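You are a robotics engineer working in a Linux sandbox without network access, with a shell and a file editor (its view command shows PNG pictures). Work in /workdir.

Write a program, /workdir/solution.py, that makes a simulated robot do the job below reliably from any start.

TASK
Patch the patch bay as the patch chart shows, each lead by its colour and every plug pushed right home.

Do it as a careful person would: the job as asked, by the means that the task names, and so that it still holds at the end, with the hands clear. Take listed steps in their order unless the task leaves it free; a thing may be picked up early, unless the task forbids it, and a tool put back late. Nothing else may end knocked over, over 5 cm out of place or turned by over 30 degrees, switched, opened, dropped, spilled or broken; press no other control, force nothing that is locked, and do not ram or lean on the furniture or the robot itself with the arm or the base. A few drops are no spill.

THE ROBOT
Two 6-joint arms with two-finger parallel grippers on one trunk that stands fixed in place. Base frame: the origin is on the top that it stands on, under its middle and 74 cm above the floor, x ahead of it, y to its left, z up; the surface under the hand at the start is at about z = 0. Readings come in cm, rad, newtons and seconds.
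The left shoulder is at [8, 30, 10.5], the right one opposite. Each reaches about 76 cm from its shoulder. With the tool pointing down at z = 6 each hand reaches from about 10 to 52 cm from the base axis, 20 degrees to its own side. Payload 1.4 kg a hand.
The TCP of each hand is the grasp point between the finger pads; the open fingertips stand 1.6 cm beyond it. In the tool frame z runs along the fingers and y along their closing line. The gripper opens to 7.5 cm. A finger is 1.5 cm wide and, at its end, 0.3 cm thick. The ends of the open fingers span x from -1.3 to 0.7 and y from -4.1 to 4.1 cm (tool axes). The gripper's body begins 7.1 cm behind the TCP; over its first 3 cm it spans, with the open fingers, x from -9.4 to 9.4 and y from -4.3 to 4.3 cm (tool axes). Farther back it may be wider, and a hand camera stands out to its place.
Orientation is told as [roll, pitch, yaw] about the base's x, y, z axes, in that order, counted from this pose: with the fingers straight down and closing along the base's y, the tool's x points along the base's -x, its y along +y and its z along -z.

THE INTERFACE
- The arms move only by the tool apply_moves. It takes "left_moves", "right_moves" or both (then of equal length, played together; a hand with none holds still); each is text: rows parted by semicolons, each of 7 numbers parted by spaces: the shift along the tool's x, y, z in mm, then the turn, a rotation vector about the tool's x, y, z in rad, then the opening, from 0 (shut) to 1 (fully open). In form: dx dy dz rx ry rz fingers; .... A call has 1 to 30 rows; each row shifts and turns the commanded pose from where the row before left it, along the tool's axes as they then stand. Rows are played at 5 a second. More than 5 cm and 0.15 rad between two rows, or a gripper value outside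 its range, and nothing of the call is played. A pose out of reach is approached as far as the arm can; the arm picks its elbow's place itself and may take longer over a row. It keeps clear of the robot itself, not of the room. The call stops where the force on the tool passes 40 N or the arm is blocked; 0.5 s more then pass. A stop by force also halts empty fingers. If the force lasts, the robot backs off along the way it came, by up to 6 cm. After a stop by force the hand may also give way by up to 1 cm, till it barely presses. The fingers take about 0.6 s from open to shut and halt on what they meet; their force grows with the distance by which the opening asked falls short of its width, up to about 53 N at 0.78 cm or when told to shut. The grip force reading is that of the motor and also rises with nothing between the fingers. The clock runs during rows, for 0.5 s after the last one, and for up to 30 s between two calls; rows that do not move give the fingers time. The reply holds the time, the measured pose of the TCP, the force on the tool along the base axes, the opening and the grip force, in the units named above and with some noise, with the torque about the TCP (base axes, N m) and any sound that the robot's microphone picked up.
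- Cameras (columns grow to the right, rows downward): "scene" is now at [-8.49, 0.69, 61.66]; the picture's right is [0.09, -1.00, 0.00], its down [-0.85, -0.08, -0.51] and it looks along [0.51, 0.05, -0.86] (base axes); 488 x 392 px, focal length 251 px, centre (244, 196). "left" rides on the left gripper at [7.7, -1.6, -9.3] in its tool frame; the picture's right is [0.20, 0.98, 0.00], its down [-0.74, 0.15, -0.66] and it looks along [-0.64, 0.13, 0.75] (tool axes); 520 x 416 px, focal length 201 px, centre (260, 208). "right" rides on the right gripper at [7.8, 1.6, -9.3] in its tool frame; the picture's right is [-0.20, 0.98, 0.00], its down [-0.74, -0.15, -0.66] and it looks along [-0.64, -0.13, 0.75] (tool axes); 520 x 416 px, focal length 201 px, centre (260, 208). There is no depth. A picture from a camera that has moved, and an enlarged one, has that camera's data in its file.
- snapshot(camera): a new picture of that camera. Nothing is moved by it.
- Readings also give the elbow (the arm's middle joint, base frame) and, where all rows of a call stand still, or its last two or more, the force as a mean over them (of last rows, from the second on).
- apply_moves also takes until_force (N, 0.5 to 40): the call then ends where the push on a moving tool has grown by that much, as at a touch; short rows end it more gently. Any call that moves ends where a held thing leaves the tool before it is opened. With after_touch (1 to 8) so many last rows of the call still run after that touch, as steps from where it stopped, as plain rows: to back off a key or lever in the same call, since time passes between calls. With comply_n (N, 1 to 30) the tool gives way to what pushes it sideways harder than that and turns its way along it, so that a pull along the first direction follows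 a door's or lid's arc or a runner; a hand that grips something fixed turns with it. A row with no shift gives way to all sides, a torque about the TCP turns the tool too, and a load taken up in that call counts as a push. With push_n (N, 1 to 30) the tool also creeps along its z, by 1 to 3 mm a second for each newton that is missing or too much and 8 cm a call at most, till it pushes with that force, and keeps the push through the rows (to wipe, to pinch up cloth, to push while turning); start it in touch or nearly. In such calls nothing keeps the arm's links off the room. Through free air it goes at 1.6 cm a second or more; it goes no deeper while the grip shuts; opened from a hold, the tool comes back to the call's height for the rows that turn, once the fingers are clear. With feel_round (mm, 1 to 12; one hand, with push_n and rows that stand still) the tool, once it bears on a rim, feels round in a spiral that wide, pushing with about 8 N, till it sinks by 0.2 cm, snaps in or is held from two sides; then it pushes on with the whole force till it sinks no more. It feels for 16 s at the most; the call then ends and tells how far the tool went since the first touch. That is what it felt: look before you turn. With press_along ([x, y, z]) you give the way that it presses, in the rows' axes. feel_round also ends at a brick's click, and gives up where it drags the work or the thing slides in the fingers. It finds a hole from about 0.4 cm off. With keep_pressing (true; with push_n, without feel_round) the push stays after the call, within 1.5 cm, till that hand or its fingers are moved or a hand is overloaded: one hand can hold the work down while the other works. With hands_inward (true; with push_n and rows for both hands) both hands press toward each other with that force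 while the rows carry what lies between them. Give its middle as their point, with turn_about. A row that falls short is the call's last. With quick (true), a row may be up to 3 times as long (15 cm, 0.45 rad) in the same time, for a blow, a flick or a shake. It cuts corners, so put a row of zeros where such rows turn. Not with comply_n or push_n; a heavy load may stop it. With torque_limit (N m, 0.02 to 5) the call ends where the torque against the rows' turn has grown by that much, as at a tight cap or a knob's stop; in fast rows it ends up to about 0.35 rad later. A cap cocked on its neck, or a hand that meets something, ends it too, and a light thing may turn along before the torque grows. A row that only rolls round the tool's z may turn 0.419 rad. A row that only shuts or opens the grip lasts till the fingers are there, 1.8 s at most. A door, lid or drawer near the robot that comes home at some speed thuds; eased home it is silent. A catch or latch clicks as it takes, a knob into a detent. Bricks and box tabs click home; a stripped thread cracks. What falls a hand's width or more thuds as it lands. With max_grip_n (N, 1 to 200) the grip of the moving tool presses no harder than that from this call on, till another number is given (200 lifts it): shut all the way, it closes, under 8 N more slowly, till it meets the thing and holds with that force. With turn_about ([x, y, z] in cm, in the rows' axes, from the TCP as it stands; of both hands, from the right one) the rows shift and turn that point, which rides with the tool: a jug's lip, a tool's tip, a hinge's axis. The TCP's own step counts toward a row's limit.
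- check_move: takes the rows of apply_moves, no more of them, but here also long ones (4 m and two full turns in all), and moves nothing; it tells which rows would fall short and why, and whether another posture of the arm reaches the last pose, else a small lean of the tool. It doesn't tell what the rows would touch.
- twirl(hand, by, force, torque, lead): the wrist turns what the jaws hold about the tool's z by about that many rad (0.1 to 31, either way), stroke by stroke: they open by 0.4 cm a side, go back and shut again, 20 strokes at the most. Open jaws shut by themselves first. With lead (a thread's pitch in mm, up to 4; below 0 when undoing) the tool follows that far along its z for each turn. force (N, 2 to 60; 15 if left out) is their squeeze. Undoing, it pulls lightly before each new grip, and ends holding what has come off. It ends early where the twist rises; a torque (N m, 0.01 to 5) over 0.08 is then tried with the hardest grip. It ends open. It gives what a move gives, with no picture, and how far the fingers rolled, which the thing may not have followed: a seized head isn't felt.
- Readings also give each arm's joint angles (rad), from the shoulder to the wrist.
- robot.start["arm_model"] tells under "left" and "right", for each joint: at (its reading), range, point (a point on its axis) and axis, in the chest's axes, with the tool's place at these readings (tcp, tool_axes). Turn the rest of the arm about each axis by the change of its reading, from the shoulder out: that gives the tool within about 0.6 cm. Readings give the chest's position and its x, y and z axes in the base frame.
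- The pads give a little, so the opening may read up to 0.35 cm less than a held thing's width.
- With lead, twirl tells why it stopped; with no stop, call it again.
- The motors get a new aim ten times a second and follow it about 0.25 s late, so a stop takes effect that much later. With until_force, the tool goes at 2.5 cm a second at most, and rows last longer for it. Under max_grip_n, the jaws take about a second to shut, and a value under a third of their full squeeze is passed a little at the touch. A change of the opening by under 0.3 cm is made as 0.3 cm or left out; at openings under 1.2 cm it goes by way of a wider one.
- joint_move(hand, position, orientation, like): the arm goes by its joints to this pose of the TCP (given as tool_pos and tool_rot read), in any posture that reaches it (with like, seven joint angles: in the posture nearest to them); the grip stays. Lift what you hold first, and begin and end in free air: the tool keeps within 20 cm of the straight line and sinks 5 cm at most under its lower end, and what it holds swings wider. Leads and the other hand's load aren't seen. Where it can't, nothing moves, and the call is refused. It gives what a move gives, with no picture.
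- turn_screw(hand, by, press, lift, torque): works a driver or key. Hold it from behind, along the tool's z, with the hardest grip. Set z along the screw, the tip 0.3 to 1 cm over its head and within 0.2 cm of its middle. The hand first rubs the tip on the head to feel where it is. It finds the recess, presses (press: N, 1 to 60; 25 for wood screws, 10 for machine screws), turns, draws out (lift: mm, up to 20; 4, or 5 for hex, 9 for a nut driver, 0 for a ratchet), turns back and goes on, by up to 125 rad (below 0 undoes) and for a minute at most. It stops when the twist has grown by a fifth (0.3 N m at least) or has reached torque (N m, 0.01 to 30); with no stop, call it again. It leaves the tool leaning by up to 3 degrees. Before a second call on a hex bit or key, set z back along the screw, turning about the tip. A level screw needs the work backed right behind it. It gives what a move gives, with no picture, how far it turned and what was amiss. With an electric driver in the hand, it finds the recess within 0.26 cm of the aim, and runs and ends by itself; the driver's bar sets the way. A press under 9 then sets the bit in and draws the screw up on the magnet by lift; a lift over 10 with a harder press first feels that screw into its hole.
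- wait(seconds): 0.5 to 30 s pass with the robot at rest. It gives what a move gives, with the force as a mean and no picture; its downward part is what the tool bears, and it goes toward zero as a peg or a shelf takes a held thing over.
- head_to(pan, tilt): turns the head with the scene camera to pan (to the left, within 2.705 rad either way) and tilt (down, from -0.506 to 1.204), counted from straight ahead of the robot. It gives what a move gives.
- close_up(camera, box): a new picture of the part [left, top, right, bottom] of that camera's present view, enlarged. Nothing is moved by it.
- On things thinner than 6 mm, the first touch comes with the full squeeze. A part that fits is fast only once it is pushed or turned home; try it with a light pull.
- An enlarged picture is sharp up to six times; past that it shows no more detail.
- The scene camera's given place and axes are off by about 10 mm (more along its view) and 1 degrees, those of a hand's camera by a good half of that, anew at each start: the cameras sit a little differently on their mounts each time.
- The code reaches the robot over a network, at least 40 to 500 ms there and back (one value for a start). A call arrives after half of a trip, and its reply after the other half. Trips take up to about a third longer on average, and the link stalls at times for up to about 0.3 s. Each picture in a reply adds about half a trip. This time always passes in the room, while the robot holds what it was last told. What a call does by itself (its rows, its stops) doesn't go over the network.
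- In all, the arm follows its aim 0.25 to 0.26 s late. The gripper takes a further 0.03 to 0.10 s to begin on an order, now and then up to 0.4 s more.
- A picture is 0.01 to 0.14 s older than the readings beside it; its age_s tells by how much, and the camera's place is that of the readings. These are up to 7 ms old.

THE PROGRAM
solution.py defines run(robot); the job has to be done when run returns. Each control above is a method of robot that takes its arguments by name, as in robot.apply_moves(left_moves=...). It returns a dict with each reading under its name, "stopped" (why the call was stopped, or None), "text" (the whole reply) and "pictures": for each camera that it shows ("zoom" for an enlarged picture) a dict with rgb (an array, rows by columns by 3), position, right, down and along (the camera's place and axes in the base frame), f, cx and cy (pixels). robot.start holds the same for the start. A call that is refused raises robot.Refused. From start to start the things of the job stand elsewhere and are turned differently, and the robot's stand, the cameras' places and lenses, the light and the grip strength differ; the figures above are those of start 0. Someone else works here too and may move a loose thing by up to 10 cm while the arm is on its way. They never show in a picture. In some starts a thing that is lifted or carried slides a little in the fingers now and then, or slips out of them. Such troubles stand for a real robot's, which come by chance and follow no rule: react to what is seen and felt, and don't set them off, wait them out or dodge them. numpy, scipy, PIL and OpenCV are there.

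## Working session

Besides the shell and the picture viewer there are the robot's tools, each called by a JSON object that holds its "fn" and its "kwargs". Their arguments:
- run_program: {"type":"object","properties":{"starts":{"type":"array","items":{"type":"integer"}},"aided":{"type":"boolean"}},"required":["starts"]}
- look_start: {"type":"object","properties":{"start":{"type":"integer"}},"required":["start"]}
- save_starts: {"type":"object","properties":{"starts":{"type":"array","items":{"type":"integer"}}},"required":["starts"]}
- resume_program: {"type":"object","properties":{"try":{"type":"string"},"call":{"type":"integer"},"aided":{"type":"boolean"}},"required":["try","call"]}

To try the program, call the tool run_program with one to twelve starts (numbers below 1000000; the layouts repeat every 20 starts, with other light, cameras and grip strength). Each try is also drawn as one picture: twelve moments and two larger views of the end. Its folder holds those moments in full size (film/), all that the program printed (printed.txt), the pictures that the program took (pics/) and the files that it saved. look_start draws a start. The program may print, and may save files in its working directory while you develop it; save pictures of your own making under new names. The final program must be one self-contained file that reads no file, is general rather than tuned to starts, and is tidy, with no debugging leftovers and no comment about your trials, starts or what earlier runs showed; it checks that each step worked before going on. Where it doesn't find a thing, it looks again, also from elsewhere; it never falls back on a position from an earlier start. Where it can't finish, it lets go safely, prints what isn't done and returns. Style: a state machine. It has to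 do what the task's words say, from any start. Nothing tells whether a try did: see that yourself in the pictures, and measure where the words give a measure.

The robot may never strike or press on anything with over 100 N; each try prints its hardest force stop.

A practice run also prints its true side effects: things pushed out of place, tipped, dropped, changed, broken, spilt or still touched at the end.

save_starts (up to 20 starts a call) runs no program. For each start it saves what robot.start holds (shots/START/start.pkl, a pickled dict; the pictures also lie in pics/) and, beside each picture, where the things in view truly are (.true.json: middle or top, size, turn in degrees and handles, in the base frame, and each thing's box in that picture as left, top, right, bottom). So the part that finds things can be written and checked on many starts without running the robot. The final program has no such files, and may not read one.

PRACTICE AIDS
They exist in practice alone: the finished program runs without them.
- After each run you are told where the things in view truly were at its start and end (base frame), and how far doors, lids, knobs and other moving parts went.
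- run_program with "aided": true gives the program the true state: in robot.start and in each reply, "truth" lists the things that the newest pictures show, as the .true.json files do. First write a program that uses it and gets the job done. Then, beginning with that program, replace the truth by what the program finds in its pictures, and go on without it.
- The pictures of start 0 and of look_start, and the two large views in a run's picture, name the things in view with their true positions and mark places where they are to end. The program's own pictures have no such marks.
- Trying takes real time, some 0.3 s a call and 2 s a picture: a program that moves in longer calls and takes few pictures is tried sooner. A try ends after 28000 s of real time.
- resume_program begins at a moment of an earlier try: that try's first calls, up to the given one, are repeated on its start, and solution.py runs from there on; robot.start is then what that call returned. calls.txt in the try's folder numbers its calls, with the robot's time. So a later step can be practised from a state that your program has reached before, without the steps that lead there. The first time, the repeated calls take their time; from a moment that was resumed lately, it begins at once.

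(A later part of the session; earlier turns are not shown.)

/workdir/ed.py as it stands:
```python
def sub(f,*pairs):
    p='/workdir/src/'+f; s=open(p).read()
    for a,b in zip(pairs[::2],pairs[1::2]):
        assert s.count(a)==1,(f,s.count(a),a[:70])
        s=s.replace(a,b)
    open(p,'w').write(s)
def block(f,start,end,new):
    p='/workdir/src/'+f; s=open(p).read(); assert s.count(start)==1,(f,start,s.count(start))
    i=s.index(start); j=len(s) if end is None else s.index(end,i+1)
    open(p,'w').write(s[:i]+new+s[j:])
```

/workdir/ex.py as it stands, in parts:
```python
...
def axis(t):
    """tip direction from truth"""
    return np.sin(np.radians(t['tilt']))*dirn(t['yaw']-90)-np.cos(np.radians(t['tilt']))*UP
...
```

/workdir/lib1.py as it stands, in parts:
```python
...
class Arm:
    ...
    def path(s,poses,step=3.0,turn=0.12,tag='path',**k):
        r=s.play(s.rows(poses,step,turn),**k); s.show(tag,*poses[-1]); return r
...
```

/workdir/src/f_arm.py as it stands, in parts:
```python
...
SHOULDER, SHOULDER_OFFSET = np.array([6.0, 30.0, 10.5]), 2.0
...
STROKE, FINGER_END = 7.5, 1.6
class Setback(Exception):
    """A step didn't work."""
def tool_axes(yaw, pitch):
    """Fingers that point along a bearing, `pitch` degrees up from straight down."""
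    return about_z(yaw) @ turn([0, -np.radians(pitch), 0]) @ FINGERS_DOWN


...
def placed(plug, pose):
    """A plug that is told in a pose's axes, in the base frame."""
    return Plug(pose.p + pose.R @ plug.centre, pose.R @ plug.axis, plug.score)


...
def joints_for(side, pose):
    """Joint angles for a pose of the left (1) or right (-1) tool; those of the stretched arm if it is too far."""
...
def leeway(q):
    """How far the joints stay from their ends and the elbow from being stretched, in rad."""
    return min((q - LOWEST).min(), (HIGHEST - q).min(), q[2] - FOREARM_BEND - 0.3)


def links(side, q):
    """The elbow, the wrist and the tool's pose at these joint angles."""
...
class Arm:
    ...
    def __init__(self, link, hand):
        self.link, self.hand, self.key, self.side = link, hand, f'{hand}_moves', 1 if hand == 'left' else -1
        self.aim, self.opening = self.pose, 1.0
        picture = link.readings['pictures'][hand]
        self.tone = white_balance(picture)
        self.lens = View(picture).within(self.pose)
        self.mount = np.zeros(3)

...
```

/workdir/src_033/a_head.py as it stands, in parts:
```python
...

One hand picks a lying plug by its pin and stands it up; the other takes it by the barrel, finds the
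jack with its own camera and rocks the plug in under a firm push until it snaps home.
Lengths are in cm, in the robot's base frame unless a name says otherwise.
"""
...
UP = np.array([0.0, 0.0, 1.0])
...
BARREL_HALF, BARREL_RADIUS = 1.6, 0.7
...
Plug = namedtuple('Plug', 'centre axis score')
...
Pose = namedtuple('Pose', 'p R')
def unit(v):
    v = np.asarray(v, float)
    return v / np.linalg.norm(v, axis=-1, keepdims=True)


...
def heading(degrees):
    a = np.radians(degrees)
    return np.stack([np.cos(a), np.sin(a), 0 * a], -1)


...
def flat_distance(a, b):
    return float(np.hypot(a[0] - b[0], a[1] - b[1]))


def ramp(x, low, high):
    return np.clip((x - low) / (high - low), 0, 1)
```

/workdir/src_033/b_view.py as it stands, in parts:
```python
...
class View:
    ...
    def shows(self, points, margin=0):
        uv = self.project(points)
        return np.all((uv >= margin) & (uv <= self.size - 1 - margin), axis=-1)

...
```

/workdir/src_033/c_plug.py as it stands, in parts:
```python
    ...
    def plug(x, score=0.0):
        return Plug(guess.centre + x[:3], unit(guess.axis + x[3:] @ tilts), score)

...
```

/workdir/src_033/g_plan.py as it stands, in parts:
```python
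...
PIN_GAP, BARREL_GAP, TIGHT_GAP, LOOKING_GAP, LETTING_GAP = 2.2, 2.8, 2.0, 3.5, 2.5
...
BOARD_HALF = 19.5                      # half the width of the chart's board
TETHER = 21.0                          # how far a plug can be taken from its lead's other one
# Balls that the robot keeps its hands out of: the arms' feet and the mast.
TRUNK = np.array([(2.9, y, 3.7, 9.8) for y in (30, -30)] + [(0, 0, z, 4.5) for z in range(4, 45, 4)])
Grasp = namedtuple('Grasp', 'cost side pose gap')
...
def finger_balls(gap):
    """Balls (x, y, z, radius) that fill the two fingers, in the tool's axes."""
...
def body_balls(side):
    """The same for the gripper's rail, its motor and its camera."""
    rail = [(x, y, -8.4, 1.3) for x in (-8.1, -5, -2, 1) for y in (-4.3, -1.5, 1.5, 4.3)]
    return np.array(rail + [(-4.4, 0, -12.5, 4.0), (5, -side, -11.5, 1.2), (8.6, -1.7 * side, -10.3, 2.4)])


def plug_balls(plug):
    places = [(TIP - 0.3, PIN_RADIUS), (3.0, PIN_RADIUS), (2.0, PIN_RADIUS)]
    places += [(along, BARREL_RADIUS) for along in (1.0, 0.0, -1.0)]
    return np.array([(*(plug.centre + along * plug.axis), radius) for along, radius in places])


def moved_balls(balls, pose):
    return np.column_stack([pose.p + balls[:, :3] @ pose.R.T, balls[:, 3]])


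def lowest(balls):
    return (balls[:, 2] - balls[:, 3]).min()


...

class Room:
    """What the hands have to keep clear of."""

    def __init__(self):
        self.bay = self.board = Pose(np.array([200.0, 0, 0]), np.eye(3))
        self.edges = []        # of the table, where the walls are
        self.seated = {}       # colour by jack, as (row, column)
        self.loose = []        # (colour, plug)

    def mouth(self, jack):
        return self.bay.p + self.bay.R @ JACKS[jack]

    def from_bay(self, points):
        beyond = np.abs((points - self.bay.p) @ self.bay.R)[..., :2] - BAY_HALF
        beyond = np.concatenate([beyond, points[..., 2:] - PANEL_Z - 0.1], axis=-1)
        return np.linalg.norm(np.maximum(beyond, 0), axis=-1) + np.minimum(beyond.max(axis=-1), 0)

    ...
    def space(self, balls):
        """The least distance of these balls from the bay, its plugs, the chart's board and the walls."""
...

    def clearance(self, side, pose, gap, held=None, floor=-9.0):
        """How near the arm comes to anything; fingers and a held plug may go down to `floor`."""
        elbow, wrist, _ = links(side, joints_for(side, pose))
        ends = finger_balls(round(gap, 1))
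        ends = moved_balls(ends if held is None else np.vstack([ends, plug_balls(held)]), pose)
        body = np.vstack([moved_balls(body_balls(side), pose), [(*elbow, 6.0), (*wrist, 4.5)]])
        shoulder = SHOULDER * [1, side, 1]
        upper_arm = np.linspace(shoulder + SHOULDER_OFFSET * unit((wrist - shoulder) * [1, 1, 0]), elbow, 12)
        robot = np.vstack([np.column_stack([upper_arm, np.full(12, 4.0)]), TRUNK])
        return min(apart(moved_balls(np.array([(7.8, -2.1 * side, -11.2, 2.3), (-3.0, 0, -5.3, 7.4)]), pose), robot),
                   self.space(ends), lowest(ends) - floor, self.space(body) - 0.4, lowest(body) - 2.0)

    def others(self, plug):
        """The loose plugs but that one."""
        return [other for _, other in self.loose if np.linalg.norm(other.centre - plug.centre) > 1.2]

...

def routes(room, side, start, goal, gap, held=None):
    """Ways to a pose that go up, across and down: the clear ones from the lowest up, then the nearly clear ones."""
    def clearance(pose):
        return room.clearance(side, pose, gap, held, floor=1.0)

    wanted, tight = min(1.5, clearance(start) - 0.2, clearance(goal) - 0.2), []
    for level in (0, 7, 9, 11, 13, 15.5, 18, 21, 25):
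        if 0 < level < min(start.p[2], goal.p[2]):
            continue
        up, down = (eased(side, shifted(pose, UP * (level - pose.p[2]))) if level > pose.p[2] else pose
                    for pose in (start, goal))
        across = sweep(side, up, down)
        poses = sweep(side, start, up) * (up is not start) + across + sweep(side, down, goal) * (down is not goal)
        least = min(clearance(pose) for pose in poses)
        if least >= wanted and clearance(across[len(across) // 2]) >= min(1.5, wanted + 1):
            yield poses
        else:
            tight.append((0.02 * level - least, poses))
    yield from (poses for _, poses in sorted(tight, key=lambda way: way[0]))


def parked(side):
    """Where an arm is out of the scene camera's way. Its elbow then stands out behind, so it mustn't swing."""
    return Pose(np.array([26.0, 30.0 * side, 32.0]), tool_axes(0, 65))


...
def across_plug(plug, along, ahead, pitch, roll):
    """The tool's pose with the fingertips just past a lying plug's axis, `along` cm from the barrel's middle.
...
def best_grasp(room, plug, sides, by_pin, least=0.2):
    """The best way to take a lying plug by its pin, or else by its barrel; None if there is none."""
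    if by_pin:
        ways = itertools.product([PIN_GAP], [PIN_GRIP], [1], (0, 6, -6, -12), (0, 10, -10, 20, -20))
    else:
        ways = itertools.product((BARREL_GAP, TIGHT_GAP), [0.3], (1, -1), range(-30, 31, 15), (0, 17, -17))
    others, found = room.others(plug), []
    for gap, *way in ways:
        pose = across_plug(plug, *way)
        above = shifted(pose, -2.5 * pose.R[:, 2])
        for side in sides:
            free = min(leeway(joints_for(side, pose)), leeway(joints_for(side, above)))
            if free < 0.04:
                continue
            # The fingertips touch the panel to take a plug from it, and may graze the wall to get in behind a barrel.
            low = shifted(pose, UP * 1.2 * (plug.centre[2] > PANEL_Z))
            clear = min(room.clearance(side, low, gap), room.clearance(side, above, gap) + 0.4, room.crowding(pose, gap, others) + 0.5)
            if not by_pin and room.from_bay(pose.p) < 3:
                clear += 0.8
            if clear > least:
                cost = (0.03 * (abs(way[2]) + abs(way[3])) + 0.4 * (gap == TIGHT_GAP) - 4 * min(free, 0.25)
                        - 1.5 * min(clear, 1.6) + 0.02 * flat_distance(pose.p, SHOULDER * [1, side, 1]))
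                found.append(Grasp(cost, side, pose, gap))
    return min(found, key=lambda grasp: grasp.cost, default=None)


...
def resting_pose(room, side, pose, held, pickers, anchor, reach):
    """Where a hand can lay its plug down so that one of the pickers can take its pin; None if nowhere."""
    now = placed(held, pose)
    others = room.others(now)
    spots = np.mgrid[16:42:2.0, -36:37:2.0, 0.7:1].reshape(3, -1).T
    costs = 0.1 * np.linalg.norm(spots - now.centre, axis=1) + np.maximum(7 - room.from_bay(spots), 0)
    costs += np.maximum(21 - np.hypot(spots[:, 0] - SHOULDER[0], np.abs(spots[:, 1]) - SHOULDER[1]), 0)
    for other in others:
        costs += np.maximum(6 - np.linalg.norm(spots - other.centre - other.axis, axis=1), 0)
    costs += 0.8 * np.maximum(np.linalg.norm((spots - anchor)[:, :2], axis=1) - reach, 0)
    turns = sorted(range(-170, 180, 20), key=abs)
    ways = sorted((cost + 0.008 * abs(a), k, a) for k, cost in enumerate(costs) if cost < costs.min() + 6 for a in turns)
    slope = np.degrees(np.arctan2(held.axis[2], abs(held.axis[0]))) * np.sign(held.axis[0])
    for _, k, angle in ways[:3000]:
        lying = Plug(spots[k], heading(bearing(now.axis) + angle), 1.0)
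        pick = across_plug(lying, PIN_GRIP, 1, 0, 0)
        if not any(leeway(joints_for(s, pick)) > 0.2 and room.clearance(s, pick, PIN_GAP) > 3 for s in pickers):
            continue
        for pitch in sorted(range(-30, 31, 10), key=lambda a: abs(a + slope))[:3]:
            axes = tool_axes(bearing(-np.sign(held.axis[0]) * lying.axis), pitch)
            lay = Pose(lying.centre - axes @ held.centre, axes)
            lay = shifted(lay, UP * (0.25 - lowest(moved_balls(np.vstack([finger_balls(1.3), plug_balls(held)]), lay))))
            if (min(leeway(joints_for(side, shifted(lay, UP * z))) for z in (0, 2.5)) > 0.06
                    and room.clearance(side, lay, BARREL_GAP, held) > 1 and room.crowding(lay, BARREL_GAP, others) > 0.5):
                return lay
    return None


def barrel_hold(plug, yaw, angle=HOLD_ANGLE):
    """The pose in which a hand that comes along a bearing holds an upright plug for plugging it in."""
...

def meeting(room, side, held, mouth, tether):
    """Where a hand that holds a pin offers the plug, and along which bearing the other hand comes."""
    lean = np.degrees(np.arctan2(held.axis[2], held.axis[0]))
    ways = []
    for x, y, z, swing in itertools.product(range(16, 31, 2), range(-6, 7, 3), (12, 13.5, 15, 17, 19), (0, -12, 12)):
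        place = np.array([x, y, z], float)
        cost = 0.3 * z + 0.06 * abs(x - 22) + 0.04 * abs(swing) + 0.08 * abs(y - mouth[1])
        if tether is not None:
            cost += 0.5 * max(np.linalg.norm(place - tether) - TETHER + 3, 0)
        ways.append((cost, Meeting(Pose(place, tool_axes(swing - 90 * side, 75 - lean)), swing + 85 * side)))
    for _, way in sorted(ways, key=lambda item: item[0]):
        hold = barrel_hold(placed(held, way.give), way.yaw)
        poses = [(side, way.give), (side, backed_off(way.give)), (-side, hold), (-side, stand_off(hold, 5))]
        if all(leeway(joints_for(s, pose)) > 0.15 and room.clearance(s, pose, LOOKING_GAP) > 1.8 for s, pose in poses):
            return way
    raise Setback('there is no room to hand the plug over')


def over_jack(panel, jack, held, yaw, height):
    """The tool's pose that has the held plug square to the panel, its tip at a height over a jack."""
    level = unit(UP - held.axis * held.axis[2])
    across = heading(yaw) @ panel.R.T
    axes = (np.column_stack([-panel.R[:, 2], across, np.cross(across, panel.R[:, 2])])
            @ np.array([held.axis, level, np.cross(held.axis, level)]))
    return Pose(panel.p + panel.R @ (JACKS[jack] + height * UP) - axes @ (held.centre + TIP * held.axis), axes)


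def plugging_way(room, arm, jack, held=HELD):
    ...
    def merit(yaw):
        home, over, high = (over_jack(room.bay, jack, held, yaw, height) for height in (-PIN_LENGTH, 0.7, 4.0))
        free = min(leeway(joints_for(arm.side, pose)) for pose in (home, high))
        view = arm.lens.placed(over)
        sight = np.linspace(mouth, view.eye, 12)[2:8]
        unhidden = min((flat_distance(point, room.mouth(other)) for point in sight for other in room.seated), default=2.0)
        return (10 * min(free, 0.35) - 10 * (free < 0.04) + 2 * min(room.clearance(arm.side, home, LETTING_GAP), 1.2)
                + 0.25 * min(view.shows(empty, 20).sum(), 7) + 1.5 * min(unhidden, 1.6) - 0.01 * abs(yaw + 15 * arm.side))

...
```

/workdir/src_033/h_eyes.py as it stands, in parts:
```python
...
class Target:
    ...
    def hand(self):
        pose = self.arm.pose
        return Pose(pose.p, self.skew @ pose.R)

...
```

View /workdir/v/a.png

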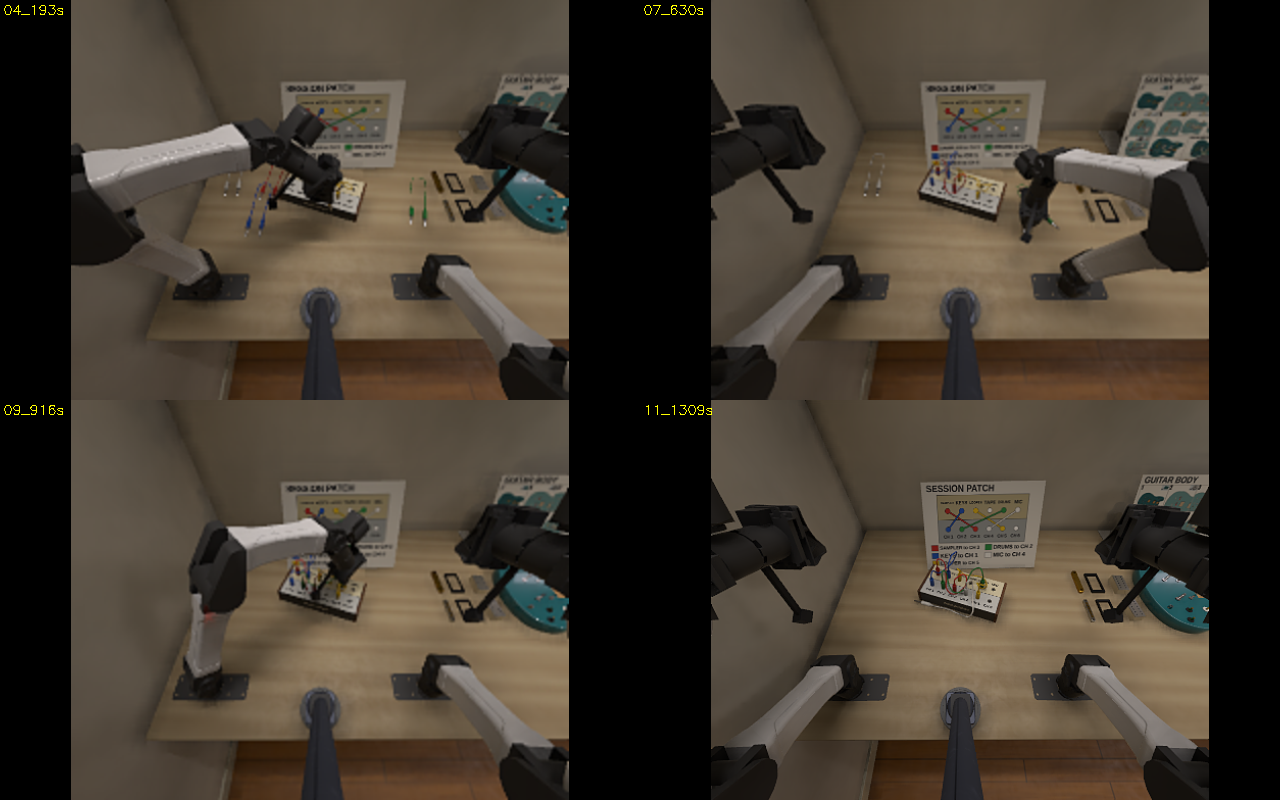

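```bash
cd /workdir && cat > /tmp/e1.py <<'EOF'
import sys; sys.path.insert(0,'/workdir')
from ed import *
sub('a_head.py',
'''One hand picks a lying plug by its pin and stands it up; the other takes it by the barrel, finds the
jack with its own camera and rocks the plug in under a firm push until it snaps home.
''','''One hand, the giver, picks a lying plug by its pin and stands it up. The other, the taker, takes it by
the barrel, finds the jack with its own camera and rocks the plug in under a firm push until it snaps
home. Meanwhile the giver holds the lead's second plug, so that it can't swing out of reach.
''',
'''def ramp(x, low, high):''','''def rear(plug):
    return plug.centre - BARREL_HALF * plug.axis


def ramp(x, low, high):''')
sub('f_arm.py',
'''        self.aim, self.opening = self.pose, 1.0
''','''        self.aim, self.opening = self.pose, 1.0
        self.load = None       # the plug in the fingers, in the tool's axes
''')
sub('g_plan.py',
'''TETHER = 21.0                          # how far a plug can be taken from its lead's other one
''','''TETHER = 21.0                          # how far a plug can be taken from its lead's other one
SPAN = 24.0                            # how far a loose plug trails behind its lead's other one
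''')
block('g_plan.py','class Room:','    def mouth(','''def rod(a, b):
    return np.column_stack([np.linspace(a, b, 12), np.full(12, 4.0)])


class Figure:
    """Balls that fill an arm whose tool is at a pose."""

    def __init__(self, side, pose, gap, held=None):
        elbow, wrist, _ = links(side, joints_for(side, pose))
        ends, shoulder = finger_balls(round(gap, 1)), SHOULDER * [1, side, 1]
        self.ends = moved_balls(ends if held is None else np.vstack([ends, plug_balls(held)]), pose)
        self.body = np.vstack([moved_balls(body_balls(side), pose), [(*elbow, 6.0), (*wrist, 4.5)]])
        self.upper_arm = rod(shoulder + SHOULDER_OFFSET * unit((wrist - shoulder) * [1, 1, 0]), elbow)
        self.limbs = np.vstack([self.upper_arm, rod(elbow, wrist)])
        # The robot guards its limbs against a coarser shape of the hand.
        self.guard = moved_balls(np.array([(7.8, -2.1 * side, -11.2, 2.3), (-3.0, 0, -5.3, 7.4)]), pose)

    def apart(self, other):
        return min(apart(np.vstack([self.ends, self.body]), np.vstack([other.ends, other.body])) - 1.0,
                   apart(np.vstack([self.guard, self.limbs]), other.limbs), apart(self.limbs, other.guard))


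class Room:
    """What the hands have to keep clear of."""

    def __init__(self, arms):
        self.arms = arms
        self.bay = self.board = Pose(np.array([200.0, 0, 0]), np.eye(3))
        self.edges = []        # of the table, where the walls are
        self.seated = {}       # colour by jack, as (row, column)
        self.loose = []        # (colour, plug)
        self.whims = np.zeros(1000)

    def vary(self, setbacks):
        """Draws small costs for the choices to come, so that what has failed isn't repeated exactly."""
        self.whims = np.random.default_rng(int(2 * setbacks)).normal(0, min(0.15 * setbacks, 0.45), 1000)

''')
block('g_plan.py','    def clearance(self, side','    def others(','''    def clearance(self, side, pose, gap, held=None, floor=-9.0, alone=False):
        """How near the arm comes to anything; fingers and a held plug may go down to `floor`.

        `alone` leaves out the other arm, which will be elsewhere by then.
        """
        arm, other = Figure(side, pose, gap, held), self.arms[-side]
        return min(apart(arm.guard, np.vstack([arm.upper_arm, TRUNK])), self.space(arm.ends), lowest(arm.ends) - floor,
                   self.space(arm.body) - 0.4, lowest(arm.body) - 2.0,
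                   np.inf if alone else arm.apart(Figure(other.side, other.pose, other.gap, other.load)))

    def awkwardness(self, spots, others):
        """A cost for plugs to lie at these spots: near the bay, a shoulder or other plugs."""
        costs = np.maximum(7 - self.from_bay(spots), 0)
        costs += np.maximum(21 - np.hypot(spots[:, 0] - SHOULDER[0], np.abs(spots[:, 1]) - SHOULDER[1]), 0)
        for other in others:
            costs += np.maximum(6 - np.linalg.norm(spots - other.centre - other.axis, axis=1), 0)
        return costs

''')
sub('g_plan.py',
'''def routes(room, side, start, goal, gap, held=None):
    """Ways to a pose that go up, across and down: the clear ones from the lowest up, then the nearly clear ones."""
    def clearance(pose):
        return room.clearance(side, pose, gap, held, floor=1.0)

    wanted, tight =''','''def routes(room, arm, start, goal, alone=False):
    """Ways to a pose that go up, across and down: the clear ones from the lowest up, then the nearly clear ones."""
    def clearance(pose):
        return room.clearance(side, pose, max(arm.gap, arm.opening * STROKE), arm.load, 1.0, alone)

    side = arm.side
    wanted, tight =''',
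'''def parked(side):''','''def in_step(ways):
    """Ways for both hands, one of them held back so that they stay apart and don't strain the lead between them."""
    ways = {arm: [arm.pose, *poses] for arm, poses in ways.items()}
    figures = [[Figure(arm.side, pose, 1.3, arm.load) for pose in poses] for arm, poses in ways.items()]
    rears = [[rear(placed(arm.load, pose)) for pose in poses] for arm, poses in ways.items()]
    counts = np.array([len(poses) for poses in ways.values()])

    def beats(delay):
        delays = np.maximum([delay, -delay], 0)
        return np.clip(np.arange(1, (counts + delays).max())[:, None] - delays, 0, counts - 1)

    def merit(delay):
        return min(min(figures[0][i].apart(figures[1][j]), SPAN + 3 - np.linalg.norm(rears[0][i] - rears[1][j]), 3)
                   for i, j in beats(delay)) - 0.02 * abs(delay)

    best = beats(max(range(1 - counts[0], counts[1]), key=merit))
    return {arm: [poses[k] for k in order] for (arm, poses), order in zip(ways.items(), best.T)}


def parked(side):''',
'''    for gap, *way in ways:
        pose = across_plug(plug, *way)''','''    for whim, (gap, *way) in zip(room.whims, ways):
        pose = across_plug(plug, *way)''',
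'''                        - 1.5 * min(clear, 1.6) + 0.02 * flat_distance(pose.p, SHOULDER * [1, side, 1]))''',
'''                        - 1.5 * min(clear, 1.6) + 0.02 * flat_distance(pose.p, SHOULDER * [1, side, 1]) + 0.5 * whim)''',
'''    costs = 0.1 * np.linalg.norm(spots - now.centre, axis=1) + np.maximum(7 - room.from_bay(spots), 0)
    costs += np.maximum(21 - np.hypot(spots[:, 0] - SHOULDER[0], np.abs(spots[:, 1]) - SHOULDER[1]), 0)
    for other in others:
        costs += np.maximum(6 - np.linalg.norm(spots - other.centre - other.axis, axis=1), 0)
''','''    costs = 0.1 * np.linalg.norm(spots - now.centre, axis=1) + room.awkwardness(spots, others) + room.whims[:len(spots)]
''',
'''room.clearance(s, pick, PIN_GAP) > 3 for s in pickers)''','''room.clearance(s, pick, PIN_GAP, alone=True) > 3 for s in pickers)''',
'''def meeting(room, side, held, mouth, tether):
    """Where a hand that holds a pin offers the plug, and along which bearing the other hand comes."""
    lean = np.degrees(np.arctan2(held.axis[2], held.axis[0]))
    ways = []
    for x, y, z, swing in itertools.product(range(16, 31, 2), range(-6, 7, 3), (12, 13.5, 15, 17, 19), (0, -12, 12)):
        place = np.array([x, y, z], float)
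        cost = 0.3 * z + 0.06 * abs(x - 22) + 0.04 * abs(swing) + 0.08 * abs(y - mouth[1])
        if tether is not None:
            cost += 0.5 * max(np.linalg.norm(place - tether) - TETHER + 3, 0)
''','''def meeting(room, side, held, end, tethered):
    """Where a hand that holds a pin offers the plug, and along which bearing the other hand comes.

    The lead's other end should be far enough off for the cable not to loop round the plug.
    """
    lean = np.degrees(np.arctan2(held.axis[2], held.axis[0]))
    places = itertools.product(range(16, 31, 2), range(-6, 7, 3), (12, 13.5, 15, 17, 19), (0, -12, 12))
    ways = []
    for whim, (x, y, z, swing) in zip(room.whims, places):
        place = np.array([x, y, z], float)
        distance = flat_distance(place, end)
        cost = 0.3 * z + 0.06 * abs(x - 22) + 0.04 * abs(swing) + 0.03 * abs(y) + whim
        if tethered:
            cost += 0.5 * max(distance - TETHER + 3, 0) + 0.1 * max(TETHER - 6 - distance, 0)
        else:
            cost += 0.08 * abs(distance - SPAN)
''',
'''room.clearance(s, pose, LOOKING_GAP) > 1.8 for s, pose in poses):''','''room.clearance(s, pose, LOOKING_GAP, alone=True) > 1.8 for s, pose in poses):''',
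'''def over_jack(''','''def trailed(end, places):
    """Where a lead's loose plug comes to lie when its other one is taken to each of these places."""
    away = (end - places) * [1, 1, 0]
    return end - away * np.maximum(1 - SPAN / np.maximum(np.linalg.norm(away, axis=-1, keepdims=True), 1), 0)


def drawing_pose(room, arm, end, others, pull):
    """Where a hand holds its plug low, for the lead's other one to lie flat and free toward the other hand.

    That one is now at `end`, and is to be dragged about `pull` cm.
    """
    spots = np.mgrid[12:31:1.5, -27:28:1.5, 7.1:8].reshape(3, -1).T
    ends, distances = trailed(end, spots), np.linalg.norm((spots - end)[:, :2], axis=1)
    cable = np.linspace(ends, spots * [1, 1, 0], 9)
    costs = (0.5 * np.maximum(SPAN + pull - distances, 0) + 0.1 * distances + 0.05 * np.abs(spots[:, 0] - 20)
             + 0.5 * room.awkwardness(ends, others) + 0.5 * np.maximum(2.5 - room.from_bay(cable).min(axis=0), 0)
             + 0.4 * np.maximum(17 - arm.side * (spots - ends)[:, 1], 0) + room.whims[:len(spots)])
    # The less the hand is turned toward the loose end, the less the lead is twisted once it is patched.
    for _, k, yaw in sorted((cost + 0.02 * yaw, k, yaw) for k, cost in enumerate(costs) for yaw in range(0, 76, 15)):
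        pose = barrel_hold(Plug(spots[k], -UP, 1.0), -arm.side * yaw)
        if leeway(joints_for(arm.side, pose)) > 0.1 and room.clearance(arm.side, pose, 1.3, arm.load) > 2:
            return pose
    raise Setback('there is no room to stretch the lead')


def waiting_pose(room, arm, poses):
    """Where a hand waits with a lead's second pin while the other takes the first plug to these poses."""
    other = room.arms[-arm.side]
    figures = [Figure(other.side, pose, LETTING_GAP, other.load) for pose in poses]
    rears = np.array([rear(placed(other.load, pose)) for pose in poses])
    ways = [(0.0, arm.pose)]
    for angle, distance, z, pitch in itertools.product(range(75, 181, 15), range(14, 31, 2), (12, 15, 18), (0, 25, 50)):
        place = rears[-1] * [1, 1, 0] + distance * heading(arm.side * angle) + z * UP
        ways.append((0.015 * abs(angle - 120) + 0.01 * abs(pitch - 25) + 0.1 * abs(z - 13),
                     Pose(place, tool_axes(arm.side * (angle - 180), pitch))))
    spans = [np.linalg.norm(rear(placed(arm.load, pose)) - rears, axis=1).max() for _, pose in ways]
    for k in np.argsort([cost + 0.25 * abs(span - TETHER + 2) for (cost, _), span in zip(ways, spans)]):
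        pose = ways[k][1]
        if (spans[k] < TETHER + 2 and leeway(joints_for(arm.side, pose)) > 0.1
                and room.clearance(arm.side, pose, PIN_GAP, arm.load, 6.0, alone=True) > 2
                and all(figure.apart(Figure(arm.side, pose, PIN_GAP, arm.load)) > 3 for figure in figures)):
            return pose
    raise Setback('there is no room for both hands')


def over_jack(''',
'''2 * min(room.clearance(arm.side, home, LETTING_GAP), 1.2)
                + 0.25 * min(view.shows(empty, 20).sum(), 7) + 1.5 * min(unhidden, 1.6) - 0.01 * abs(yaw + 15 * arm.side))''',
'''2 * min(room.clearance(arm.side, home, LETTING_GAP, alone=True), 1.2)
                + 0.25 * min(view.shows(empty, 20).sum(), 7) + 1.5 * min(unhidden, 1.6) - 0.01 * abs(yaw + 15 * arm.side)
                + 0.7 * room.whims[yaw])''')
EOF
python3 /tmp/e1.py && echo ok
```

```text
ok
```

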